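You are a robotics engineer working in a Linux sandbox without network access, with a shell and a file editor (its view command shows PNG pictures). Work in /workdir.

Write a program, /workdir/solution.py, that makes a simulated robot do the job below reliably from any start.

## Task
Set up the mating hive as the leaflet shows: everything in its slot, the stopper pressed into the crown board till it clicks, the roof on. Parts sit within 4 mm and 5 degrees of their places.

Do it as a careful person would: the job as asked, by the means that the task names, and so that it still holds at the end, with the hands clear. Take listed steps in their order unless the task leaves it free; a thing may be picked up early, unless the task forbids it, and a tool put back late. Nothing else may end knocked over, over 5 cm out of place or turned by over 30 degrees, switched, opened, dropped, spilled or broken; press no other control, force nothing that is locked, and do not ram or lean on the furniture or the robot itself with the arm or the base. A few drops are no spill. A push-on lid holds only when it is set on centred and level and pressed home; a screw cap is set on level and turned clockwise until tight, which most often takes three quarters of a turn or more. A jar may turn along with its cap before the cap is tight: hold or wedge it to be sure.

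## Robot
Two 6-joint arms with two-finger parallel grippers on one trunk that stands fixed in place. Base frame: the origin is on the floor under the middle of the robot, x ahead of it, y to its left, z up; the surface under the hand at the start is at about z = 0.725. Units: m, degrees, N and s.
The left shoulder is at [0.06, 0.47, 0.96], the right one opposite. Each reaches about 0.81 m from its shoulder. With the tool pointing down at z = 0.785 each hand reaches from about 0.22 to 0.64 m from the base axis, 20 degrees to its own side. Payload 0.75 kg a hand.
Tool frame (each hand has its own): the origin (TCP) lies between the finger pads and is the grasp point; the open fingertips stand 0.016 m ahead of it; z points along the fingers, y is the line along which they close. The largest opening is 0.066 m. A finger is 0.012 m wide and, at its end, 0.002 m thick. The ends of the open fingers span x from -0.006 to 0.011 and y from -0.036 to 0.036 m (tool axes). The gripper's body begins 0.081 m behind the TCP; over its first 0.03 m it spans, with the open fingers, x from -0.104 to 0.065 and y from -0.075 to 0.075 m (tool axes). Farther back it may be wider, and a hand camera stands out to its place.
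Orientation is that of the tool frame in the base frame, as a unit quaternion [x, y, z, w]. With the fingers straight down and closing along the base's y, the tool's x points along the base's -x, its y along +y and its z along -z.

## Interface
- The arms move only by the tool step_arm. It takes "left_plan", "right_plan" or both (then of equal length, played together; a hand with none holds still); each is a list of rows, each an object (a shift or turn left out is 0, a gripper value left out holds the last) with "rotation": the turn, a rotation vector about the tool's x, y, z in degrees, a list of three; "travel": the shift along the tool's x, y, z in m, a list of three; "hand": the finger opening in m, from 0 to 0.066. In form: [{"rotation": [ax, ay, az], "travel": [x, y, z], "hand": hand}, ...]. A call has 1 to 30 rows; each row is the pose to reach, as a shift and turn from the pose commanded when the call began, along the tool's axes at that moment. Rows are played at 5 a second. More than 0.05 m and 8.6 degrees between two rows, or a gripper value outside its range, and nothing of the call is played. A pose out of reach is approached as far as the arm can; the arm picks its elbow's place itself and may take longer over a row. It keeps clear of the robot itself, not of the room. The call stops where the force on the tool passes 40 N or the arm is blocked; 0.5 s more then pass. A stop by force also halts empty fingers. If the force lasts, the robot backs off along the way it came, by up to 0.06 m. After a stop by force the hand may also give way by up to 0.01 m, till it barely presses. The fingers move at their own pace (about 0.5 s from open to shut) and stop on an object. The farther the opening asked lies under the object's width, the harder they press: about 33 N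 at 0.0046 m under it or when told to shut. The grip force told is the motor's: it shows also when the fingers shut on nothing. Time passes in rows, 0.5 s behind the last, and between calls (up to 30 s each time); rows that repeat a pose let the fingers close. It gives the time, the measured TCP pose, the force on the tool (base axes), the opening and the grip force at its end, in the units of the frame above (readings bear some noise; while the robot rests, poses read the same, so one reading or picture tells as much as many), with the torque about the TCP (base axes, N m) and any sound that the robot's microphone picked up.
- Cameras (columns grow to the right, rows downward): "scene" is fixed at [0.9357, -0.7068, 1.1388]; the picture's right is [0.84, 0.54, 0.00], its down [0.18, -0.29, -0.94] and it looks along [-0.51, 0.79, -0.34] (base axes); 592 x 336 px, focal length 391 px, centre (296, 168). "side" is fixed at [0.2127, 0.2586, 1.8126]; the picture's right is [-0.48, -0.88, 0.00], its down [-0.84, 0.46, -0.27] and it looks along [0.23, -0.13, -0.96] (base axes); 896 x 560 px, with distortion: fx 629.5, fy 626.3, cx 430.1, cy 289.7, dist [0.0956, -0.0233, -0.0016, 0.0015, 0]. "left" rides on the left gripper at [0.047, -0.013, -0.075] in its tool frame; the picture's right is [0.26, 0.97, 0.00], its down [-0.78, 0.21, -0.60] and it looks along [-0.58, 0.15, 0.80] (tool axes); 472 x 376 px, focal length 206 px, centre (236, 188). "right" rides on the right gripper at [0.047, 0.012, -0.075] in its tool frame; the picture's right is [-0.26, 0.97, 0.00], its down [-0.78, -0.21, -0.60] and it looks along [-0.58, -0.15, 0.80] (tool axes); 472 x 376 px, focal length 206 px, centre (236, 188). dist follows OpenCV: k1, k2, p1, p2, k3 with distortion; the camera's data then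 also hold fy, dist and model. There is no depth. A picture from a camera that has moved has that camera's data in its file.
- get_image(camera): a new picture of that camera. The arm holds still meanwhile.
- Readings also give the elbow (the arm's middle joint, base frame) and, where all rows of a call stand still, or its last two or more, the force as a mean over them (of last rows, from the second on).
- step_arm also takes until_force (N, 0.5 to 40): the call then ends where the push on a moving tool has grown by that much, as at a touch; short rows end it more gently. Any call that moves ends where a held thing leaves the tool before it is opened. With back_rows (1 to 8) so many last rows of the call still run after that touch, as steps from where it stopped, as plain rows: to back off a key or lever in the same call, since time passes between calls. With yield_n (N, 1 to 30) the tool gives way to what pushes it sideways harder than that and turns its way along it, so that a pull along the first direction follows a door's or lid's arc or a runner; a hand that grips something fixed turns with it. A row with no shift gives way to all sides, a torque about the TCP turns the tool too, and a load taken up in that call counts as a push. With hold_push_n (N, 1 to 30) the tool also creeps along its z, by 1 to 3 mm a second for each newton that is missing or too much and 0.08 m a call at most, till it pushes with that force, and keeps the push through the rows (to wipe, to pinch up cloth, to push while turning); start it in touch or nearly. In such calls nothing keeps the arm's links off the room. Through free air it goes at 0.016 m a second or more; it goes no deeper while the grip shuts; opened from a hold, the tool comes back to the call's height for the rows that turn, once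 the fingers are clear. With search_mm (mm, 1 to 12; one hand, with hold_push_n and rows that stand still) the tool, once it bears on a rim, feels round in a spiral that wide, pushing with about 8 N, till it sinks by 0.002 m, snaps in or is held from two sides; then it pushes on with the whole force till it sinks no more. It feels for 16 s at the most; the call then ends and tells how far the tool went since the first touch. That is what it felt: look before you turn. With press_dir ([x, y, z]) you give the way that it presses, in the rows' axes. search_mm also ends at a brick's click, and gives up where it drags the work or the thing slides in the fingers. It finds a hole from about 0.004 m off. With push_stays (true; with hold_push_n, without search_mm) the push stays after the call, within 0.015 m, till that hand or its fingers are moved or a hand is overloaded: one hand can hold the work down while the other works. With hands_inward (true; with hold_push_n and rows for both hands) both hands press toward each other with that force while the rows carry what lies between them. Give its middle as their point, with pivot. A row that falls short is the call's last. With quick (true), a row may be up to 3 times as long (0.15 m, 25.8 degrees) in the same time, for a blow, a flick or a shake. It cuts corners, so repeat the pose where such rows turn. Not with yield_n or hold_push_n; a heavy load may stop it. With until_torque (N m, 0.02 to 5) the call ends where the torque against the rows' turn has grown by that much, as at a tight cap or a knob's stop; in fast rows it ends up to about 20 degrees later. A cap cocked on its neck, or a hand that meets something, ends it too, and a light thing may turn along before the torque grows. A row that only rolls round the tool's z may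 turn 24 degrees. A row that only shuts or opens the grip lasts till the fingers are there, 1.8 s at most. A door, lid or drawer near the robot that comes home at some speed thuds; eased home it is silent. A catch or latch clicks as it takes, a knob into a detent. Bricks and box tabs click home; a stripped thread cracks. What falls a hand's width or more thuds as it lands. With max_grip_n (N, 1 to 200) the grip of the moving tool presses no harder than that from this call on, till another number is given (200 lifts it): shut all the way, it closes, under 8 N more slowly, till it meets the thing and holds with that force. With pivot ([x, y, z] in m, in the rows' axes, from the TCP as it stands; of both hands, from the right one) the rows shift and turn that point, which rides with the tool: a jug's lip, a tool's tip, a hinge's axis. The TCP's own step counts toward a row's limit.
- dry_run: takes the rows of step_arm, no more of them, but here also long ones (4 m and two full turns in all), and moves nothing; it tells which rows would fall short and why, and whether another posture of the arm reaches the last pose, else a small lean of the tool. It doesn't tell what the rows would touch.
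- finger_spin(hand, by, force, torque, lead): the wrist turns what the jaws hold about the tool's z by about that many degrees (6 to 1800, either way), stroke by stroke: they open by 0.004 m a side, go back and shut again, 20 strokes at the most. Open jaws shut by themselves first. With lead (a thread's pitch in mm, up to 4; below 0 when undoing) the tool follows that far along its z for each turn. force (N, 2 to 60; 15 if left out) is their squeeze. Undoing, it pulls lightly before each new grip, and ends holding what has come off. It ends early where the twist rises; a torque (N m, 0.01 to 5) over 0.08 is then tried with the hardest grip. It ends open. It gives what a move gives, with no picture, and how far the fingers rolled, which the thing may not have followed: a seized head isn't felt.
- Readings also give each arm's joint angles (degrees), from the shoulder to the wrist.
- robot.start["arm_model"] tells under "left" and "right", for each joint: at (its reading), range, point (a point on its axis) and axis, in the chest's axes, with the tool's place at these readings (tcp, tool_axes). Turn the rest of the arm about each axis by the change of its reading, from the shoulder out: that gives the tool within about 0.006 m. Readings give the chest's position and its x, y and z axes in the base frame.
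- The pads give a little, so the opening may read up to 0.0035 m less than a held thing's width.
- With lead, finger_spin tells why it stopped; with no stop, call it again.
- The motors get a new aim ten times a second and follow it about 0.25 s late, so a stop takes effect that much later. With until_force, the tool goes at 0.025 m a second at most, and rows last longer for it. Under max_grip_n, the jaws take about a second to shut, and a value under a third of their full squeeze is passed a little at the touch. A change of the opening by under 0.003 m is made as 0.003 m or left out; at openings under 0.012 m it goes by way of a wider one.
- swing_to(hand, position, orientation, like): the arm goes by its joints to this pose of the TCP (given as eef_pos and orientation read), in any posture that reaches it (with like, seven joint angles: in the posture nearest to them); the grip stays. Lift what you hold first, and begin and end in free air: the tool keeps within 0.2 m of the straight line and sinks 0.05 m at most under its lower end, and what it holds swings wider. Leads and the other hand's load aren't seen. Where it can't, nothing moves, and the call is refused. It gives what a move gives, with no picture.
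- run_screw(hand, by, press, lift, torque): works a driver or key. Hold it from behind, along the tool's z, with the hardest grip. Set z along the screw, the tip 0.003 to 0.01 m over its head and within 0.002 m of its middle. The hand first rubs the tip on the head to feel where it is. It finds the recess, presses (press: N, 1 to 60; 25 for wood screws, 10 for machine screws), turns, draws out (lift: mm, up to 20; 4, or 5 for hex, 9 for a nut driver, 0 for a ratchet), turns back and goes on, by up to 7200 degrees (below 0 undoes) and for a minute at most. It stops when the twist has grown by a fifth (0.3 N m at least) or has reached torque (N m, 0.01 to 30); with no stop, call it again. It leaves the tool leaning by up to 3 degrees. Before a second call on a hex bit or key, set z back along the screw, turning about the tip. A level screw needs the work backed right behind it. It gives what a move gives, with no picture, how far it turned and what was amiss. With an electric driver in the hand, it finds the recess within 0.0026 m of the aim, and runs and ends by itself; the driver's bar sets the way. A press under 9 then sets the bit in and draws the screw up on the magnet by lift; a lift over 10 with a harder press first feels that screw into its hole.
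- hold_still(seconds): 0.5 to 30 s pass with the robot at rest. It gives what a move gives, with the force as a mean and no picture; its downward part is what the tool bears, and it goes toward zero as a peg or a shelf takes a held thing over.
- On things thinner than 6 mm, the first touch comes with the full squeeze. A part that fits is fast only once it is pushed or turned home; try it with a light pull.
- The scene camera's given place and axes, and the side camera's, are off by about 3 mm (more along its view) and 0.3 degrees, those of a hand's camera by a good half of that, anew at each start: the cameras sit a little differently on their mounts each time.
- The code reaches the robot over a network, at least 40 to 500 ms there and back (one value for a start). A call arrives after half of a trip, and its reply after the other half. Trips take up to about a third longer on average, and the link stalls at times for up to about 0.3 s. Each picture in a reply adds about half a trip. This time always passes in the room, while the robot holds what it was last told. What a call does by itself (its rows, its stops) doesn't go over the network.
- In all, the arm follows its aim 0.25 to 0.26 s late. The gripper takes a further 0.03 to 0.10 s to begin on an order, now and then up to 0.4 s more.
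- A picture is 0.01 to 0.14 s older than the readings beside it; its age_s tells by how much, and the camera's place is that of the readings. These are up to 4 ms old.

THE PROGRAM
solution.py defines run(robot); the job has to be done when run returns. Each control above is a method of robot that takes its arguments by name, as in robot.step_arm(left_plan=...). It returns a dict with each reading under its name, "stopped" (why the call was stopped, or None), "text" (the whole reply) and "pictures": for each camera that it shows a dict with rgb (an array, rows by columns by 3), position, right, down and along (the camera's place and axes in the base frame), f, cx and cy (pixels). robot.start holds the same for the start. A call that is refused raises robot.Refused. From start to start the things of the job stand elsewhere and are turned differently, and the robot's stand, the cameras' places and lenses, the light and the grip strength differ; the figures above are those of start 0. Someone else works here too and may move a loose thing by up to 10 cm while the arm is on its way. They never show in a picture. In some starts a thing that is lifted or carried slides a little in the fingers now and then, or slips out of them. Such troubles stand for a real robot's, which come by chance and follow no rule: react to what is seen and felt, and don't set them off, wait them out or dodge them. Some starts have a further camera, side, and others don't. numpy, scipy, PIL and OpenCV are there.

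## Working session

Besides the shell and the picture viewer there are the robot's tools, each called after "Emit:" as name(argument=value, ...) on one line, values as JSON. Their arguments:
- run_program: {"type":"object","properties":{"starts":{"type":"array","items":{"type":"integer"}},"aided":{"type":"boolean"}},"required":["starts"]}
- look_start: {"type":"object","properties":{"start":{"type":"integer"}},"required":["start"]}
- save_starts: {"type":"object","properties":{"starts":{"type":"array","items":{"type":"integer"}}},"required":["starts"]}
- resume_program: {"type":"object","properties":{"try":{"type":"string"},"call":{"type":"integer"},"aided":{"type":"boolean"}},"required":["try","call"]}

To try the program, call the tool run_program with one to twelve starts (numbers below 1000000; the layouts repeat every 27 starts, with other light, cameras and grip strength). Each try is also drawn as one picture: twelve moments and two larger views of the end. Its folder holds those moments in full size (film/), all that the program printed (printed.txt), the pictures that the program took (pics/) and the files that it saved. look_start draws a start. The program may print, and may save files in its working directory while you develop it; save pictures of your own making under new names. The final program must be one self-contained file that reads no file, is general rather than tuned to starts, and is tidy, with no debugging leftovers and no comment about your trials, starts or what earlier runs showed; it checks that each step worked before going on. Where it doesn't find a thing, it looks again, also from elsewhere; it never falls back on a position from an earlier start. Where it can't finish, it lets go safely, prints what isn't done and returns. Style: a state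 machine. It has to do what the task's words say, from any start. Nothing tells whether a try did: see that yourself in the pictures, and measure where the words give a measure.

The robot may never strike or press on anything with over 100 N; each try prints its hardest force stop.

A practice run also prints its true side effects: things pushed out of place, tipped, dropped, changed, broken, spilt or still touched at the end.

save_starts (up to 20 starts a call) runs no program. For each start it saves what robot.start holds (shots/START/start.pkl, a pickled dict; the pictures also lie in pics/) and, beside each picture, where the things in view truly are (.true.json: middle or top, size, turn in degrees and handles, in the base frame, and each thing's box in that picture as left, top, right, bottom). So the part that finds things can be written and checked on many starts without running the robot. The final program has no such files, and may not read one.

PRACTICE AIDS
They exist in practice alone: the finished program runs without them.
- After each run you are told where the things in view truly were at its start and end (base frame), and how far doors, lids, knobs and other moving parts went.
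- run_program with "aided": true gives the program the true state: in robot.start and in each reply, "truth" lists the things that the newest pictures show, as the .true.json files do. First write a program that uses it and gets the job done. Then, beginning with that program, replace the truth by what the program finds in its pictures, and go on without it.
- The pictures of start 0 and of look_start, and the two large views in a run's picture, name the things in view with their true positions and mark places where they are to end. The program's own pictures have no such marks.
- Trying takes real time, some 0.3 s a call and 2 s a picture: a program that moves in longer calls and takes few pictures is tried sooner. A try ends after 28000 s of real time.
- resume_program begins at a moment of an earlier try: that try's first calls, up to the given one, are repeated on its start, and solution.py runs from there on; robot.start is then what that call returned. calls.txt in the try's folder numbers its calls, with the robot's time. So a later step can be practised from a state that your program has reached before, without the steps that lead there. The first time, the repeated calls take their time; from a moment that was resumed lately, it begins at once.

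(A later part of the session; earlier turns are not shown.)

```bash
cd /workdir/dev; cat src/f_parts.py src/b_things.py
```

```text
# ------------------------------------------------------------------ grips and places

Grip = namedtuple("Grip", "T width opening cost final")
RELEASE = 5 * MM
PAD = shift(3, 0, 6)
BACK_OFF = 40
HALF_TURN = (EYE, rz(180))
SEEN = 0.24
QUARTERS, FAN = (0, 90, 180, 270), range(-45, 46, 15)
X, Y, Z = np.eye(3)


def pinches(point, across, width, slack, tilts=range(-60, 61, 10), cost=0.0, final=True, toward=(0, 0, -1)):
    """Grips that pinch a point (mm) across a direction, each tilted about that direction."""
    return [Grip(pose(np.array(point) * MM, np.c_[np.cross(y, toward), y, toward]) @ ry(tilt) @ inv(PAD),
                 width * MM, (width + slack) * MM, cost + (tilt / 45) ** 2, final)
            for y in (unit(across), -unit(across)) for tilt in tilts]


def grip_gaps(grips, at, room, leaving=False, far=0.008):
    """The least gap to the room of the gripper on its way into, or out of, each grip of a thing at a pose."""
    poses = np.array([g.T for g in grips])
    openings = np.array([g.width + RELEASE - 2 * MM if leaving else g.opening for g in grips])
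    way = np.array([shift(z=-back) for back in (0, BACK_OFF / 2, BACK_OFF)])
    gaps = np.zeros(len(grips))
    for opening in set(openings):
        same = openings == opening
        gaps[same] = gripper(opening).gaps(at @ poses[same, None] @ way, room, far).reshape(-1, len(way)).min(1)
    return gaps


class Thing(Node):
    """A thing on the table. turns: poses of it with much the same outline. rests: the ways it lies, the usual one first.
    tumbles: it may have fallen, and lie anyhow. known: its pose holds now. seen: its pose tells where to look."""

    def __init__(self, name, shape, turns=(EYE,), rests=(EYE,), grips=(), mass=0.0, tumbles=False):
        super().__init__(name)
        self.shape, self.turns, self.rests, self.mass, self.tumbles = shape, turns, rests, mass, tumbles
        self.known = self.seen = False
        self.grips = [g for g, gap in zip(grips, grip_gaps(grips, EYE, shape.solid)) if gap > 0.2 * MM] if grips else []

    def boxes(self):
        return self.shape.solid.moved(self.world)

    def centre(self):
        return apply(self.world, self.shape.middle)

    def doubt(self, size=1.0):
        """How the thing may have moved: in the fingers, in its slot, or about on the table."""
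        if isinstance(self.parent, Arm):
            return self.at_pads(spread(1.5, 0.1, 1.5, 0.1, 2.5, 0.1)) * size
        about = adjoint(pose(self.shape.middle, self.T[:3, :3].T))
        if self.parent is not None:
            return about @ spread(1, 1, 0.6, 0.5, 0.5, 0.6) * size
        return about @ (spread(2, 2, 0, 0, 0, 1.5) if self.lies_flat() else spread(1.5, 1.5, 1, 1.2, 1.2, 1.5)) * size

    def least_share(self):
        """The share of its edges that has to show. Cork hardly stands out against the crown board."""
        if self.parent is None:
            return SEEN
        return 0 if self.shape is STOPPER else SEEN / 2 if isinstance(self.parent, Arm) else SEEN

    def at_pads(self, doubt):
        return adjoint(inv(self.T) @ PAD) @ doubt

    def lies_flat(self):
        level = any(self.T[2, :3] @ rest[2, :3] > 0.9999 for rest in self.rests)
        return level and self.shape is not SLIDE and abs(apply(self.T, self.shape.hull)[:, 2].min() - TABLE) < 0.3 * MM


class Part(Thing):
    """A thing that goes into the hive. goals: its right poses there. stops: where it is lined up
    on its way in, as shifts from the goal along the hive's axes. stands: it may be laid on the table."""

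    def __init__(self, name, shape, place, alike, stops, stands=True, **more):
        super().__init__(name, shape, **more)
        self.stands = stands
        self.goals = [shift(*place) @ T for T in alike]
        self.stops = [shift(*stop) for stop in stops]
        self.placed = False
        showing = apply(self.goals[0], shape.hull)[:, 2] > 0.095
        self.marks = shape.hull[showing] if showing.any() else shape.hull

    def off(self, T, goal):
        """How far the corners that show in the hive are from their places."""
        if self.shape is STOPPER:
            return apply(T, self.shape.middle[None]) - apply(goal, self.shape.middle[None])
        return apply(T, self.marks) - apply(goal, self.marks)


def above(*heights):
    return [(0, 0, h) for h in heights]


def turns_about(shape, *turns):
    return [pose(shape.middle) @ T @ pose(-shape.middle) for T in turns]


def make_slide():
    middle = shift(0, 1.7, 28)
    turns = [middle @ ry(a) @ rz(b) @ inv(middle) for a in QUARTERS for b in (0, 180)]
    grips = pinches((0, -11, 48), X, 16, 11, range(-30, 31, 10), toward=unit((0, 1, -1)))
    for height, skew, roll in product((18, 28, 38, 48), (0, -11, 11, -22, 22), (0, -12, 12)):
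        R = (ry(skew) @ rz(roll))[:3, :3]
        cost = ((height - 33) / 15) ** 2 + (skew / 12) ** 2 + (roll / 9) ** 2
        width = (50 + 0.2 * abs(skew)) / R[0, 0]
        grips += pinches((0, 2.5, height), R @ X, width, 66 - width, range(-84, 85, 12), cost, False, toward=R @ -Y)
    for (y, z, length, lean), x in product(((1.7, 28, 56, 0), (-2.1, 30.6, 60, 26)), (0, -5, 5, -14, 14)):
        R = rx(lean)[:3, :3]
        grips += pinches((x, y, z), R @ Z, length, 66 - length, range(-56, 57, 8), 3 + lean / 10 + abs(x) / 10, False, toward=R @ -Y)
    return Part("entrance slide", SLIDE, (PORCH, -70.4, 12), [EYE],
                [(0, -25, 60), (0, -4, 37), *above(35, 28.5, 0)],
                turns=turns, rests=(rx(64), rx(-90)), grips=grips, mass=0.015, tumbles=True)


def rim_pinches(thickness, slack, side):
    """Grips on the faces of a plate: at its top to seat it, and all round to pass it on."""
    grips = [g for y in (-20, 0, 20) for g in pinches((0, y, 85), X, thickness, slack, cost=abs(y) / 30)]
    for sign, (y, z, rise) in product((-1, 1), ((side, 82, -1), (side, 60, -1), (side, 40, 0), (side - 10, 12, 1), (10, 12, 9))):
        grips += pinches((0, sign * y, z), X, thickness, slack, FAN, 1 + (z < 50), False, toward=unit((0, -sign, rise)))
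    return grips


def make_excluder():
    return Part("queen excluder", EXCLUDER, (46, 0, 12), HALF_TURN, above(125, 109, 102.5, 96.5, 0), stands=False,
                grips=rim_pinches(4, 18, 47), mass=0.03, rests=(ry(90),), turns=turns_about(EXCLUDER, EYE, rx(90)))


def make_feeder():
    grips = pinches((0, 0, 85), Y, 8, 24) + pinches((0, 0, 90), Y, 8, 24, cost=0.5)
    for y, z in ((-1, 0), (1, 0), (0, -1)):
        grips += pinches((0, 30 * y, 48 + 30 * z), X, 49, 17, FAN, 2, False, toward=(0, -y, -z))
    return Part("fondant feeder", FEEDER, (79.5, 0, 12), HALF_TURN, above(125, 109, 102.5, 96.5, 91, 84.5, 0), grips=grips,
                mass=0.15, rests=(EYE, ry(90), rx(90)), turns=turns_about(FEEDER, *map(rx, QUARTERS)))


def make_frames():
    grips = rim_pinches(18, 14, 44)
    for face, end, (x, y) in product((-1, 1), (-1, 1), ((4, 57.5), (6.5, 57))):
        grips += pinches((x * face, y * end, 83.5), Z, 9, 16, range(-48, 49, 12), x / 2, False, toward=-face * X)
    return [Part(f"comb frame {k + 1}", FRAME, (x, 0, 23), HALF_TURN, above(112, 19, 12.5, 6.5, 0), stands=False, grips=grips,
                 mass=0.04, rests=(EYE, ry(90)), turns=turns_about(FRAME, *map(rx, QUARTERS)))
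            for k, x in enumerate(np.take(FRAME_SLOTS, (2, 3, 1, 0)))]


def make_crown():
    grips = [g for x in (-1, 1) for g in pinches((51 * x, 0, 18), Y, 17, 20) + pinches((67.5 * x, 0, 18), X, 55, 11, cost=1)]
    for x, y in ((-1, 0), (1, 0), (0, -1), (0, 1)):
        grips += pinches((105 * x, 45 * y + 35 * x, 3), Z, 6, 18, FAN, 3, False, toward=(-x, -y, 0))
    return Part("crown board", CROWN, (0, 0, 112), HALF_TURN, above(35, 9, 0), grips=grips, mass=0.09)


def make_stopper():
    around, grips = [rz(a) for a in range(0, 360, 30)], []
    for T in around[:6]:
        grips += pinches((0, 0, 19), T[:3, 0], 26, 20, FAN)
        grips += pinches((0, 0, 5), T[:3, 0], 24, 22, range(-90, 91, 30), 2, False, toward=Z)
    return Part("stopper", STOPPER, (0, 0, 112), around, above(35, 10, 2), grips=grips, mass=0.005,
                rests=(EYE, rx(85.3), rx(180)), turns=turns_about(STOPPER, EYE, rx(180), *(T @ rx(88) for T in around)))


def make_parts():
    """The parts in the leaflet's order."""
    roof = Part("hive roof", ROOF, (0, 0, 104), HALF_TURN, above(51, 19, 0), grips=pinches((0, 0, 58), Y, 20, 20), mass=0.2)
    return [make_slide(), make_excluder(), make_feeder(), *make_frames(), make_crown(), make_stopper(), roof]


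def make_hive():
    places = [((x, y, 80), Y) for x in (0, -80, 80) for y in (-59, 59)] + [((x, 0, 80), X) for x in (-112, 112)]
    walls = [g for p, across in places for g in pinches(p, across, 14, 20, FAN, abs(p[0]) / 80, False)]
    return Thing("mating hive", HIVE, HALF_TURN, grips=walls, mass=0.25)


# ------------------------------------------------------------------ the things

# Brightness, redness and blueness (see features) of each material beyond those of the table,
# on faces that look up and on faces that look sideways.
COLOURS = {
    "table": ((0, 0, 0), (0, 0, 0)),
    "yellow": ((0.58, 0.12, -0.7), (0.3, 0.28, -1.05)),
    "pine": ((0.37, 0.19, -0.35), (0.25, 0.28, -0.5)),
    "ply": ((0.47, 0.28, -0.48), (0.1, 0.38, -0.6)),
    "beech": ((0.33, 0.3, -0.44), (0, 0.36, -0.55)),
    "walnut": ((0, 0.29, -0.37), (-0.2, 0.39, -0.57)),
    "cream": ((0.55, 0.11, -0.25), (0.28, 0.23, -0.42)),
    "comb": ((0.45, 0.36, -0.85), (0.02, 0.45, -0.87)),
    "cork": ((0.44, 0.28, -0.47), (0.05, 0.34, -0.53)),
    "white": ((0.63, 0.04, -0.03), (0.36, 0.08, -0.14)),
    "paper": ((0.65, 0.04, -0.04), (0.6, 0.04, -0.04)),
    "fondant": ((0.35, 0.07, -0.24), (0.35, 0.07, -0.24)),
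    "green": ((0.15, -0.45, -0.22), (-0.18, -0.35, -0.3)),
    "red": ((0.25, 1.16, -0.56), (0.05, 1.23, -0.63)),
    "teal": ((0.06, -0.43, 0.18), (-0.21, -0.36, 0.11)),
    "dark": ((-0.32, 0.13, -0.17), (-0.36, 0.16, -0.24)),
    "hole": ((-0.09, 0.09, -0.11), (-0.09, 0.09, -0.11)),
}
TABLE_LOOK = np.array([2.72, -0.04, 0.03])
LOOKS = TABLE_LOOK + np.array(list(COLOURS.values()))
GLARING = TABLE_LOOK[0] + 0.22
MATERIAL = {name: i for i, name in enumerate(COLOURS)}
HUE_DOUBT = np.array([{"table": 0.5, "dark": 0.9, "hole": 0.8}.get(name, 0.15) for name in COLOURS])


def outermost(points):
    """The few points that span most of the convex hull."""
    ways = np.vstack([CORNERS * weights for weights in ((1, 1, 1), (4, 1, 1), (1, 4, 1), (1, 1, 4))])
    return points[np.unique((points @ ways.T).argmax(0))]


class Shape:
    """A solid of boxes (x0, x1, y0, y1, z0, z1, material) and upright cones
    (r0, r1, z0, z1, material), given in mm, with points along its edges."""
    STEP = 2.5 * MM

    def __init__(self, boxes, cones=(), solid=None):
        spans = np.array([b[:6] for b in boxes], float).reshape(-1, 3, 2) * MM
        self.lo, self.hi = spans.min(2), spans.max(2)
        self.material = np.array([MATERIAL[b[6]] for b in boxes], int)
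        self.cones = [(*np.array(c[:4]) * MM, MATERIAL[c[4]]) for c in cones]
        self.solid = Boxes.of(solid or boxes)
        points, ways = (np.vstack(x) for x in zip(*self.edges()))
        first = np.sort(np.unique(points.round(4), axis=0, return_index=True)[1])
        self.points, self.ways = points[first], ways[first]
        self.low, self.high = self.points.min(0), self.points.max(0)
        self.middle = (self.low + self.high) / 2
        self.materials = {*self.material, *(c[4] for c in self.cones)} - {MATERIAL["dark"], MATERIAL["hole"]}
        self.hull = outermost(self.points if cones and not boxes else self.solid.corners().reshape(-1, 3))

    def edges(self):
        axes = np.eye(3)
        for lo, hi in zip(self.lo, self.hi):
            for a in range(3):
                n = int((hi[a] - lo[a]) / self.STEP + 0.5)
                u, v = axes[(a + 1) % 3], axes[(a + 2) % 3]
                for corner in (0 * u, u, v, u + v):
                    p = lo + (hi - lo) * (corner + np.outer((np.arange(n) + 0.5) / max(n, 1), axes[a]))
                    around = np.sort([self.filling(p + 2e-5 * w) for w in (u + v, u - v, v - u, -u - v)], 0)
                    count = (around > 0).sum(0)
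                    keep = (count % 2 == 1) | ((count == 2) & (around[2] != around[3]))
                    yield p[keep], np.tile(axes[a], (keep.sum(), 1))
        out = np.array([rz(a)[:3, 0] for a in range(0, 360, 5)])
        for r0, r1, z0, z1, _ in self.cones:
            foot, top = r0 * out + z0 * axes[2], r1 * out + z1 * axes[2]
            for rim in (foot, top):
                yield rim[::2], np.cross(axes[2], out[::2])
            for z in np.arange(z0 + self.STEP, z1, self.STEP):
                yield foot + (top - foot) * (z - z0) / (z1 - z0), unit(top - foot)

    def skin(self, count=300):
        """Points spread evenly over the outside, with their normals and materials."""
        spots, size = np.outer(np.arange(count), (0.8567, 0.7339, 0.6287, 0.5386)) % 1, self.high - self.low
        side = np.searchsorted(np.cumsum(np.tile(1 / size, 2)), spots[:, 3] * 2 * (1 / size).sum())
        found = []
        for spot, way in zip(self.low + size * spots[:, :3], np.vstack([np.eye(3), -np.eye(3)])[side]):
            _, (far,), (stuff,), (normal,) = self.cast(spot + way, -way[None])
            if far < 2 and stuff in self.materials:
                found.append((spot + way * (1 - far), normal, stuff))
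        return map(np.array, zip(*found))

    def filling(self, p):
        inside = np.all((p[:, None] > self.lo) & (p[:, None] < self.hi), 2)
        return (inside * self.material).max(1, initial=0)

    def cast(self, o, d):
        """Which of the unit rays d from o hit, and distance, material and normal for these."""
        r = 1 / np.where(np.abs(d) < 1e-9, 1e-9, d)
        a, b = (self.low - MM - o) * r, (self.high + MM - o) * r
        near = np.flatnonzero(np.maximum(np.minimum(a, b).max(1), 0) < np.maximum(a, b).min(1))
        d, r = d[near], r[near].astype(np.float32)
        far, material, normal = np.full(len(d), np.inf), np.zeros(len(d), int), np.zeros((len(d), 3))
        if len(self.lo) and len(d):
            lo, hi = (self.lo - o).astype(np.float32), (self.hi - o).astype(np.float32)
            ends = [(lo[:, k] * r[:, k, None], hi[:, k] * r[:, k, None]) for k in range(3)]
            enter = [np.minimum(*e) for e in ends]
            first = np.maximum(np.maximum(enter[0], enter[1]), enter[2])
            last = np.minimum(np.minimum(np.maximum(*ends[0]), np.maximum(*ends[1])), np.maximum(*ends[2]))
            first = np.where((first < last) & (first > 0), first, np.inf)
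            box, rows = first.argmin(1), np.arange(len(d))
            axis = np.argmax([e[rows, box] for e in enter], 0)
            far[:], material[:] = first[rows, box], self.material[box]
            normal[rows, axis] = -np.sign(d[rows, axis])
        for r0, r1, z0, z1, stuff in self.cones if len(d) else ():
            slope = (r1 - r0) / (z1 - z0)
            radius = r0 + slope * (o[2] - z0)
            A = d[:, 0] ** 2 + d[:, 1] ** 2 - (slope * d[:, 2]) ** 2
            B = d[:, :2] @ o[:2] - radius * slope * d[:, 2]
            root = B * B - A * (o[:2] @ o[:2] - radius ** 2)
            wall = (-B - np.sqrt(np.maximum(root, 0))) / np.where(np.abs(A) < 1e-9, 1e-9, A)
            p = o + d * wall[:, None]
            hits = [(wall, (root > 0) & (p[:, 2] > z0) & (p[:, 2] < z1), unit(p * [1, 1, 0]))]
            for rim, z, sign in ((r0, z0, -1), (r1, z1, 1)):
                cap = (z - o[2]) * r[:, 2]
                inside = np.linalg.norm(o[:2] + d[:, :2] * cap[:, None], axis=1) < rim
                hits.append((cap, inside, np.tile([0, 0, sign], (len(d), 1))))
            for distance, hit, n in hits:
                hit = hit & (distance > 0) & (distance < far)
                far[hit], material[hit], normal[hit] = distance[hit], stuff, n[hit]
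        return near, far, material, normal


def both(box, axis):
    """A box and its mirror image along the axis."""
    return [box, tuple(-v if i // 2 == axis else v for i, v in enumerate(box))]


FRAME_SLOTS = (-85, -50, -15, 20)
RACK_SLOTS = (-84, -40, 4, 48)
RACK_END_SLOT = 90
PORCH = -40


def hive_shape():
    walls = both((-119, 119, 60, 66, 0, 118, "yellow"), 1) + both((113, 119, -60, 60, 0, 118, "yellow"), 0)
    liner = both((105, 113, -60, 60, 0, 112, "pine"), 0) + [(-105, 105, -52, 52, 0, 12, "pine")]
    for box in ((-105, 43, 52, 60, 0, 102), (49, 105, 52, 60, 0, 112), (49, 54, 47, 52, 0, 100)):
        liner += both((*box, "pine"), 1)
    ends = [-105] + [x + side for x in FRAME_SLOTS for side in (-10, 10)] + [43]
    for x0, x1 in zip(ends[::2], ends[1::2]):
        liner += both((x0, x1, 52, 60, 102, 112, "pine"), 1)
    porch = (both((26, 32, -71.4, -66, 12, 44, "pine"), 0) + both((19, 32, -75.3, -71.4, 12, 44, "pine"), 0)
             + [(-36, 36, -88, -66, 4, 12, "pine"), (-16, 16, -66.1, -66, 14, 25.5, "dark")])
    return Shape(walls + liner + [(x0 + PORCH, x1 + PORCH, *rest) for x0, x1, *rest in porch])


def rack_shape():
    rails = [(x + side * 10.2, x + side * 15.4) for x in RACK_SLOTS for side in (1, -1)]
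    rails += [(RACK_END_SLOT + side * 3, RACK_END_SLOT + side * 8.6) for side in (1, -1)]
    return Shape([(-107, 107, -60, 60, 0, 12, "walnut")] + [(*x, -57, 57, 12, 26, "walnut") for x in rails])


def slide_shape():
    body = [(-25, 25, 0, 3.4, 0, 56, "red"), (-8, 8, -18, 0, 39, 56, "red")]
    return Shape(body + [(k * 4.5 - 1, k * 4.5 + 1, -0.05, 3.45, 3.5, 16, "dark") for k in range(-3, 4)], solid=body)


HIVE, RACK, SLIDE = hive_shape(), rack_shape(), slide_shape()
EXCLUDER = Shape([(-2, 2, -59, 59, 0, 98, "green")])
FEEDER = Shape(both((21.5, 24.5, -51, 51, 0, 97, "white"), 0) + both((-21.5, 21.5, 48, 51, 0, 97, "white"), 1)
               + [(-21.5, 21.5, -4, 4, 62, 97, "white"), (-21.5, 21.5, -48, 48, 3, 62, "fondant"),
                  (-21.5, 21.5, -48, 48, 0, 3, "white")])
FRAME = Shape([(-9, 9, -59, 59, 79, 88, "cream"), (-8.9, 8.9, -41, 41, 6, 79, "comb"), (-9, 9, -41, 41, 0, 6, "cream")]
              + both((-9, 9, 41, 47, 0, 79, "cream"), 1), solid=[(-9, 9, -59, 59, 79, 88), (-9, 9, -47, 47, 0, 79)])
CROWN = Shape([(-112, 112, -59, 59, 0, 6, "ply")] + both((40, 95, -8.6, 8.6, 6, 23, "beech"), 0), [(12, 12, 6, 6.05, "hole")])
STOPPER = Shape([], [(11.5, 13.3, 0, 22, "cork")], solid=[(-12, 12, -12, 12, 0, 22)])
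ROOF = Shape([(-126.3, 126.3, -73.3, 73.3, 0, 45.6, "teal"), (-44.5, 44.5, -9.7, 9.7, 45.6, 65.2, "beech")])
HOLDER = Shape([(-32.5, 32.5, -40, 40, 0, 11.5, "beech")] + both((2.7, 8.4, -37, 37, 11.5, 32, "beech"), 0))
LEAFLET = Shape([(-210, 210, 0, 3, 0, 297, "paper")])
```

```bash
cd /workdir/dev; cat src/e_arm.py src/d_search.py
```

```text
# ------------------------------------------------------------------ the arms

class Trouble(Exception):
    """A step did not work out."""


# Degrees by which each joint rests off its command: by weight (SAG) and, against its last
# motion, by friction (DRAG). Columns: constant, then per metre of lever of elbow, wrist, hand.
SAG = np.array([(0, 0, 0, 0), (0.164, 1.54, -0.06, 1.535), (-0.103, 0, 0.51, 1.2),
                (0, 0, 0, 6.04), (0.047, 0, 0, 1.77), (0, 0, 0, 0)])
DRAG = np.array([(0.15, 0, 0, 0), (0.052, 0.39, 0.06, 1.285), (0.27, 0, 0.07, 0.425),
                 (0.13, 0, 0, 0), (0.153, 0, 0, 0.43), (0.13, 0, 0, 0)])
HAND_MASS = 0.5
WIDE = 0.066
TIP = shift(3.5, 0, 16)
FINGERTIPS = np.array([(0, 0.03, 0.01), (0, -0.03, 0.01), (0, 0, -0.02)])


class Sight(Node):
    """A hand's camera as it stood at given joint readings."""

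    def __init__(self, arm):
        self.arm, self.read, self.basis_of, self.cached = arm, arm.read, (None, None), None

    @property
    def world(self):
        arm = self.arm
        if self.basis_of[0] is not arm.error or self.basis_of[1] is not arm.camera.T:
            self.basis_of = arm.error, arm.camera.T
            self.cached = links(arm.shoulder, self.read + arm.error)[-1] @ arm.camera.T
        return self.cached

    def sway(self, size):
        arm, M = self.arm, np.zeros((6, size))
        M[:, arm.slot] = adjoint(inv(arm.camera.T)) @ jacobian(arm.shoulder, self.read + arm.error)
        M[:, arm.camera.slot] = np.eye(6)
        return M


class Arm(Node):
    """An arm's tool frame. Its uncertain quantities are the errors of the joint readings."""

    def __init__(self, side, robot, belief, call):
        super().__init__(side)
        self.belief, self.call = belief, call
        self.mirror = 1 if side == "left" else -1
        self.signs = np.array([-self.mirror, 1, 1, -self.mirror, 1, -self.mirror])
        self.shoulder = np.array([0.06, 0.47 * self.mirror, 0.96])
        self.home = np.array([-15.0 * self.mirror, -15, 100, 0, 90, 0])
        self.error, self.read, self.way, self.bias = np.zeros(6), None, np.ones(6), np.zeros((2, 6))
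        self.load, self.load_grip, self.mass, self.held_width, self.opening = None, None, 0, 0, WIDE
        belief.reset(self, np.diag(np.radians([1.2, 1.2, 1.2, 3, 2.2, 3])))
        self.sense(robot.start)
        self.aim, self.aim_is_exact = self.T, False
        self.camera = Node(side + " camera", inv(self.T) @ camera_pose(robot.start["pictures"][side]), self)
        belief.reset(self.camera, spread(1.3, 1.3, 2.5, 0.2, 0.2, 0.2))

    @property
    def q(self):
        return self.read + self.error

    def state(self):
        return self.error

    def nudge(self, state, step):
        self.error = state + np.degrees(step)
        self.T = links(self.shoulder, self.q)[-1]

    def basis(self):
        return jacobian(self.shoulder, self.q)

    def sense(self, reply):
        """Takes the readings in; the tool's pose refines the rounded joint angles."""
        q = np.delete(reply[self.name + "_joint angles"], 2) * self.signs
        told = pose(reply[self.name + "_eef_pos"], Rotation.from_quat(reply[self.name + "_orientation"]).as_matrix())
        weight = 1 / np.array([5e-5] * 3 + [6e-4] * 3)
        A = np.vstack([jacobian(self.shoulder, q) * weight[:, None], np.eye(6) / 5e-4])
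        off = np.r_[step_between(links(self.shoulder, q)[-1], told) * weight, np.zeros(6)]
        q = q + np.degrees(np.linalg.lstsq(A, off, rcond=None)[0])
        if self.read is not None:
            moved = np.abs(q - self.read)
            self.belief.loosen(self, np.diag(np.radians(0.013 * np.sqrt(moved + moved.mean()))))
        self.read, self.width = q, reply[self.name + "_width"]
        self.force = np.array(reply[self.name + "_ft_force"])
        self.nudge(self.error, np.zeros(6))

    def hand(self):
        """The boxes of the gripper and of what it holds, in the tool frame."""
        boxes = gripper(self.width)
        return boxes + self.load.shape.solid.moved(self.load.T) if self.load else boxes

    def boxes(self, q=None):
        frames = links(self.shoulder, self.q if q is None else q)
        return gripper(self.width).moved(frames[6]) + FOREARM_BOX.moved(frames[2]) + UPPER_ARM_BOX.moved(frames[1])

    def droop(self, path, ways, push=0):
        """How far the joints will rest off their commands along a path, the fingertips pushing down with so many N."""
        frames = links(self.shoulder, path)
        origins, axes = frames[:, :6, :3, 3], (frames[:, :6, :3, :3] @ JOINT_AXES[:, :, None])[..., 0]

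        def lever(frame, point):
            return (np.cross(apply(frames[:, frame], [point]) - origins, (0, 0, -1)) * axes).sum(2)

        hand = lever(6, (0, 0, -0.1)) - push / (9.81 * HAND_MASS) * lever(6, TIP[:3, 3])
        if self.load:
            hand += self.mass / HAND_MASS * lever(6, apply(self.load.T, self.load.shape.middle))
        levers = np.stack([lever(2, (0, 0, 0)), lever(4, (0, 0, 0)), hand], 2)
        drag = DRAG[:, 0] + np.abs((levers * DRAG[:, 1:]).sum(2))
        return SAG[:, 0] + (levers * SAG[:, 1:]).sum(2) - ways * drag + np.where(ways > 0, *self.bias)

    def follow(self, path, learn=0.0, push=0):
        """Plays joint angles, one set a row, making up for sag and friction."""
        ways, turning = [], self.q
        for q in path:
            onward = (q - turning) * self.way
            self.way = np.where(onward < -0.02, -self.way, self.way)
            turning = np.where((onward > 0) | (onward < -0.02), q, turning)
            ways.append(self.way)
        path, ways = np.vstack([self.q, path, path[-1]]), np.array([ways[0], *ways, ways[-1]])
        reply = self.play(links(self.shoulder, path - self.error - self.droop(path, ways, push))[:, -1])
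        miss = np.clip(self.q - path[-1], -1.5, 1.5)
        self.bias += learn * miss * np.minimum(0.5 + np.abs(miss), 1) * np.where([self.way > 0, self.way < 0], 1, 0.5)
        return reply

    def play(self, poses):
        rows = []
        for A, B in zip([self.aim, *poses], poses):
            step = step_between(A, B)
            n = int(max(np.linalg.norm(step[:3]) / 0.046, np.linalg.norm(step[3:]) / 0.14)) + 1
            rows += [A @ step_pose(step * (k + 1) / n) for k in range(n)]
        for chunk in np.array_split(rows, math.ceil(len(rows) / 28)):
            steps = [step_between(self.aim, T) for T in chunk]
            plan = [{"travel": s[:3].tolist(), "rotation": np.degrees(s[3:]).tolist()} for s in steps]
            reply = self.call("step_arm", **{self.name + "_plan": plan})
            self.aim = chunk[-1]
            if reply["stopped"]:
                self.lose_aim()
                raise Trouble(f"the {self.name} arm was stopped: {reply['stopped']}")
        return reply

    def bear_down(self, T, push):
        """With the tool held up near a pose, makes the fingertips push straight down."""
        q = joints_for(self.shoulder, T[None])
        goal = links(self.shoulder, q - self.error - self.droop(q, 0 * q, push))[0, -1]
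        self.play(self.aim @ step_poses(np.outer((0.3, 0.6, 0.85, 1, 1, 1), step_between(self.aim, goal))))

    def lose_aim(self):
        """After a stop the commanded pose can only be guessed."""
        self.aim_is_exact = False
        self.aim = links(self.shoulder, self.read - self.droop(self.q[None], 0 * self.way[None])[0])[-1]

    def travel(self, chain):
        """Goes by straight lines in joint space through free air."""
        if not self.aim_is_exact:
            q = self.read - self.droop(self.q[None], 0 * self.way[None])[0]
            T = links(self.shoulder, q)[-1]
            self.call("swing_to", hand=self.name, position=T[:3, 3].tolist(),
                      orientation=Rotation.from_matrix(T[:3, :3]).as_quat().tolist(),
                      like=np.insert(q * self.signs, 2, 0).tolist())
            self.aim, self.aim_is_exact = T, True
        path = []
        for a, b in zip(chain, chain[1:]):
            n = int(np.abs((b - a) / (3.5, 3.5, 5, 7, 6, 9)).max()) + 3
            path += list(a + (b - a) * (1 - np.cos(np.linspace(0.6, math.pi, n)))[:, None] / 2)
        self.follow(np.array(path), learn=0.3)

    def glide(self, goal, pace=0.012, learn=0.5, push=0):
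        """Moves the tool along a straight line, easing off at the end."""
        step = step_between(self.T, goal)
        n = int(max(np.linalg.norm(step[:3]) / pace, np.linalg.norm(step[3:]) / 0.08) + 2.5)
        share = 1 - (1 - np.arange(1, n + 1) / n) ** 1.7
        poses = self.T @ step_poses(step * share[:, None])
        if leeway(self.shoulder, poses).min() < min(-2, leeway(self.shoulder, self.T) - 1):
            raise Trouble(f"the {self.name} arm cannot reach there")
        return self.follow(joints_for(self.shoulder, poses), learn, push)

    def miss(self, goal, points=FINGERTIPS):
        """How far the worst of some points on the tool is off its goal; height counts little."""
        return np.linalg.norm((apply(self.T, points) - apply(goal, points)) * (1, 1, 0.35), axis=1).max()

    def settle(self, goal, within=0.8 * MM, points=FINGERTIPS):
        for _ in range(4):
            if self.miss(goal, points) > within:
                self.glide(goal)

    def grip(self, opening):
        if abs(opening - self.opening) > MM:
            self.opening = opening
            self.call("step_arm", **{self.name + "_plan": [{"hand": float(opening)}] * 3})

    def open(self):
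        self.grip(WIDE)

    def hold(self, thing, grip):
        self.load, self.load_grip, self.mass, self.held_width = thing, grip, thing.mass, self.width

    def has_lost_load(self):
        return self.load is not None and self.width < 0.4 * self.held_width

    def picture(self, other):
        picture = Picture(self.call("get_image", camera=self.name)["pictures"][self.name], Sight(self))
        picture.cover(apply(self.T, finger_hulls(self.width)), 3)
        picture.cover(apply(other.T, finger_hulls(other.width)), 3)
        picture.cover(other.boxes().corners()[-6:], 2)
        return picture


# ------------------------------------------------------------------ searching by colour

FIELD = np.array([(0.16, -0.62), (0.82, 0.62)])


def table_look(picture):
    """The features of the bare table in this picture."""
    x, y = np.meshgrid(np.linspace(0.25, 0.65, 50), np.linspace(-0.55, 0.55, 120))
    points = np.c_[x.ravel(), y.ravel(), np.full(x.size, TABLE)]
    uv = picture.project(points)
    seen = sample(picture.features, uv[None])[0][picture.shows(uv)]
    seen = seen[np.all(np.abs(seen - TABLE_LOOK) < (0.42, 0.17, 0.2), 1)]
    return np.median(seen, 0) if len(seen) > 100 else TABLE_LOOK


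def palette(picture):
    """Four looks of each material in this picture's light, from dull to bright, where its colours may burn out."""
    up, side = np.moveaxis(LOOKS + table_look(picture) - TABLE_LOOK, 1, 0)
    bright, red, blue = np.moveaxis([side, (side + up) / 2, up, up + (0.12, 0, 0)], 2, 0)
    logs = np.stack([bright + red / 4, bright - red / 4, bright + 0.6 * blue], -1) / 0.6
    return features(np.minimum(np.exp(logs) - 12, 255))


def likeness(seen, looks, shade=1.0):
    """For each pixel, from 0 to 1, how much it is like one of the looks. Being darker counts by the share shade."""
    best = 0
    for look in looks:
        strength = np.linalg.norm(look[..., 1:] - TABLE_LOOK[1:], axis=-1, keepdims=True)
        off = (seen - look) / np.float32((0.2, 0.06, 0.07) + strength * (0, 0.12, 0.15))
        off[..., 0] *= np.where(off[..., 0] < 0, shade, 1)
        best = np.maximum(best, 1 / (1 + (off * off).sum(-1) / 4) ** 3)
    return best


def look_alike(shape, materials):
    """Whether a shape shows any colour much like one of the materials. The leaflet shows them all."""
    return shape is LEAFLET or any(np.linalg.norm(LOOKS[a, 0, 1:] - LOOKS[b, 0, 1:]) < 0.45 for a in shape.materials for b in materials)


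def scattered(places, scores, count, crowd):
    """The indices of the best places, but of no more than a crowd close together."""
    out = []
    for k in np.argsort(-scores)[:50 * count]:
        if len(out) < count and (np.linalg.norm(places[out] - places[k], axis=1) < 0.06).sum() < crowd:
            out.append(k)
    return out


class Hunt:
    """Finds poses at which the outline of a convex body is filled with its colours, and no more."""
    WAYS = np.array([(math.cos(a), math.sin(a)) for a in np.arange(0.2, 2 * math.pi, math.pi / 6)], np.float32)

    def __init__(self, pictures, hull, materials, others, rng):
        self.hull, self.rng, self.views = hull, rng, []
        self.middle = (hull.min(0) + hull.max(0)) / 2
        for picture in pictures:
            covered, mistakable = picture.hidden.copy(), picture.hidden.copy()
            for other in others:
                for mask in (covered, mistakable)[:1 + look_alike(other.shape, materials)]:
                    picture.cover(apply(other.world, other.shape.hull)[None], 1, mask)
            looks = palette(picture)[:3]
            like = likeness(picture.features, looks[:, list(materials)].reshape(-1, 3))
            like = like / (like + likeness(picture.features, looks[:1, MATERIAL["table"]]) + 0.08) * (mistakable == 0)
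            shown = (covered == 0) | (like > 0.4)
            self.views.append((picture, np.pad((like - 0.4) * shown, 1), np.pad(shown, 1)))

    def score(self, poses):
        return self.measure(poses)[0]

    def fill(self, T):
        """How much the part of the body that shows, at a pose, has its colours."""
        _, inside, showing = self.measure(T[None])
        return (0.4 * showing + inside)[0] / (showing[0] + 0.1)

    def measure(self, poses):
        total = np.zeros((3, len(poses)))
        for picture, like, shown in self.views:
            middle = apply(poses, self.middle[None])[:, 0]
            ahead = (middle - picture.camera.world[:3, 3]) @ picture.camera.world[:3, 2] > 0.08
            i = np.flatnonzero(ahead & (np.abs(picture.project(middle) - picture.size / 2) < picture.size * 0.6).all(1))
            uv = picture.project(apply(poses[i], self.hull)).astype(np.float32)
            rim = np.take_along_axis(uv, (uv @ self.WAYS.T).argmax(1)[..., None], 1)
            rim = np.concatenate([rim, (rim + np.roll(rim, 1, 1)) / 2, (rim + 3 * np.roll(rim, 1, 1)) / 4], 1)
            centre = rim.mean(1, keepdims=True)
            out = rim - centre
            band = unit(out) * (2 + 0.06 * np.linalg.norm(out, axis=2, keepdims=True))
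            rings = np.stack([centre + out * 0.45, rim - band, rim + 1.3 * band])
            u, v = np.moveaxis(np.clip(rings + 1.5, 0, picture.size + 1).astype(int), -1, 0)
            colour = like[v, u].mean(2)
            inside, showing = (0.4, 0.6) @ colour[:2], (0.4, 0.6) @ shown[v[:2], u[:2]].mean(2)
            total[:, i] += inside - 0.8 * colour[2] * showing, inside, showing
        return total

    def stand(self, places, turns):
        """Poses with the middle over x, y and the lowest corner at z."""
        poses = np.tile(EYE, (len(places), 1, 1))
        poses[:, :3, :3] = turns
        poses[:, :3, 3] = places - np.c_[(turns @ self.middle)[:, :2], (turns[:, 2] @ self.hull.T).min(1)]
        return poses

    def best(self, rests, tumbled=False, count=4, draws=7000):
        """The likeliest poses, resting on the table in one of the given ways or lying anyhow."""
        rng = self.rng
        places = np.c_[rng.uniform(*FIELD, (draws, 2)), np.full(draws, TABLE)]
        turns = Rotation.from_rotvec(rng.uniform(-math.pi, math.pi, (draws, 1)) * (0, 0, 1)).as_matrix()
        turns = turns @ np.array(rests)[rng.integers(len(rests), size=draws), :3, :3]
        return self.climb(places, turns, tumbled, count)

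    def fallen(self, T, draws=30000):
        """The likeliest poses after a fall from the given one, on top of whatever was below."""
        rng, middle = self.rng, apply(T, self.middle)
        places = np.c_[middle[:2] + rng.normal(size=(draws, 2)) * 0.045, rng.uniform(TABLE, min(middle[2], TABLE + 0.14) + MM, draws)]
        turns = Rotation.from_rotvec(rng.normal(size=(draws, 3)) * rng.choice((0.1, 0.4, 1.5), (draws, 1))).as_matrix()
        return self.climb(places, turns @ T[:3, :3], True, 3)

    def climb(self, places, turns, tumbled, count):
        rng = self.rng
        keep = scattered(places, self.score(self.stand(places, turns)), 40, 10)
        places, turns = places[keep], turns[keep]
        free = np.array([1, 1, tumbled, tumbled, tumbled, 1])
        for k, size in enumerate((1, 1, 0.5, 0.5, 0.25, 0.12) + (0.7, 0.5, 0.35, 0.25, 0.25, 0.12) * 2 * tumbled):
            steps = rng.normal(size=(len(places), 30, 6)) * free * size * (0.014, 0.014, 0.008, 0.4, 0.4, 0.4)
            steps[:, 0] = 0
            near = (places[:, None] + steps[..., :3]).reshape(-1, 3)
            near[:, 2] = np.maximum(near[:, 2], TABLE)
            turned = Rotation.from_rotvec(steps[..., 3:].reshape(-1, 3)).as_matrix() @ np.repeat(turns, 30, 0)
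            scores = self.score(self.stand(near, turned)).reshape(-1, 30)
            keep = scores.argmax(1) + 30 * np.arange(len(places))
            keep = keep[np.argsort(-scores.max(1))[:max(70 - 6 * k, 14)]]
            places, turns, scores = near[keep], turned[keep], scores.flat[keep]
        poses, out = self.stand(places, turns), []
        for k in np.argsort(-scores):
            if scores[k] > max(0.15, 0.45 * scores.max()) and not any(self.same(poses[k], poses[i]) for i in out):
                out.append(k)
        return list(poses[out][scattered(places[out], scores[out], count, 2)])

    def same(self, A, B):
        apart = np.linalg.norm(apply(A, self.hull)[:, None] - apply(B, self.hull), axis=2)
        return apart.min(1).mean() < 0.008 + 0.06 * np.ptp(self.hull, axis=0).max()


class Rummage(Hunt):
    """Finds poses of a thing that may lie on or in others: its faces explain the pictures better than these do."""

    def __init__(self, pictures, shape, others, ground, rng):
        self.hull, self.middle, self.rng, self.views = shape.hull, shape.middle, rng, []
        self.solid, self.room = shape.solid, sum((other.boxes() for other in others), TABLE_TOP)
        materials = sorted(shape.materials)
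        self.points, self.normals, stuff = shape.skin()
        self.layer = np.searchsorted(materials, stuff)
        for picture in pictures:
            seen, looks = cv2.resize(picture.features, picture.size // 2, interpolation=cv2.INTER_AREA), palette(picture)
            rows, columns = np.indices(seen.shape[:2])
            seen = np.stack([seen, cv2.GaussianBlur(seen, (0, 0), 1.5)])
            eye, R = picture.camera.world[:3, 3], picture.camera.world[:3, :3]
            rays = unit(np.c_[(np.c_[columns.ravel(), rows.ravel()] * 2 + 0.5 - picture.centre) / picture.f, np.ones(rows.size)]) @ R.T
            depth, expected, _ = (x.reshape(*rows.shape, *x.shape[1:]) for x in cast(others, eye, rays))
            foot = (eye + rays * (TABLE - eye[2]) / np.minimum(rays[:, 2:], -MM))[:, :2].reshape(*rows.shape, 2)
            unknown = np.isinf(depth) & ((foot < ground[0] - 0.04) | (foot > ground[1] + 0.04)).any(2) | (expected == MATERIAL["paper"])
            like = np.array([likeness(seen, looks[:, m], 0.7).max(0) for m in materials])
            odds = np.log((0.75 * like + 0.2 * like.max(0) + 0.05) / (likeness(seen, looks[:, expected], 0.5).max(0) + 0.05)) / 3
            odds = np.where(unknown, np.minimum(odds, (like - 0.7) / 3), odds)
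            depth[picture.hidden[::2, ::2] > 0] = 0
            self.views.append((picture, np.pad(odds, ((0, 0), (1, 1), (1, 1))), np.pad(depth, 1)))

    def score(self, poses):
        """Less for floating, and for reaching into other things."""
        gaps = self.solid.gaps(poses, self.room, 0.015) if len(poses) < 5000 else 0
        return self.measure(poses)[0] - 12 * len(self.views) * np.maximum(np.abs(gaps) - 0.003, 0)

    def fill(self, T):
        odds, showing = self.measure(T[None])
        return 0.4 + odds[0] / (showing[0] + 0.1)

    def measure(self, poses):
        some = slice(None, 40 if len(poses) > 5000 else 160)
        points, normals, layer = np.float32(self.points[some]), np.float32(self.normals[some]), self.layer[some]
        total = np.zeros((2, len(poses)))
        for picture, odds, depth in self.views:
            local = np.float32(inv(picture.camera.world) @ poses)
            at = apply(local, points)
            far = np.sqrt((at * at).sum(2))
            facing = np.maximum(-(at * (normals @ np.swapaxes(local[:, :3, :3], 1, 2))).sum(2) / far, 0)
            uv = at[..., :2] / np.maximum(at[..., 2:], MM) * np.float32(picture.f / 2) + np.float32(picture.centre / 2 + 1.25)
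            u, v = np.moveaxis(np.clip(uv, 0, picture.size // 2 + 1).astype(int), -1, 0)
            showing = 4 * facing * (far < depth[v, u] + 0.004)
            total += (showing * odds[layer, v, u]).mean(1), showing.mean(1)
        return total
```

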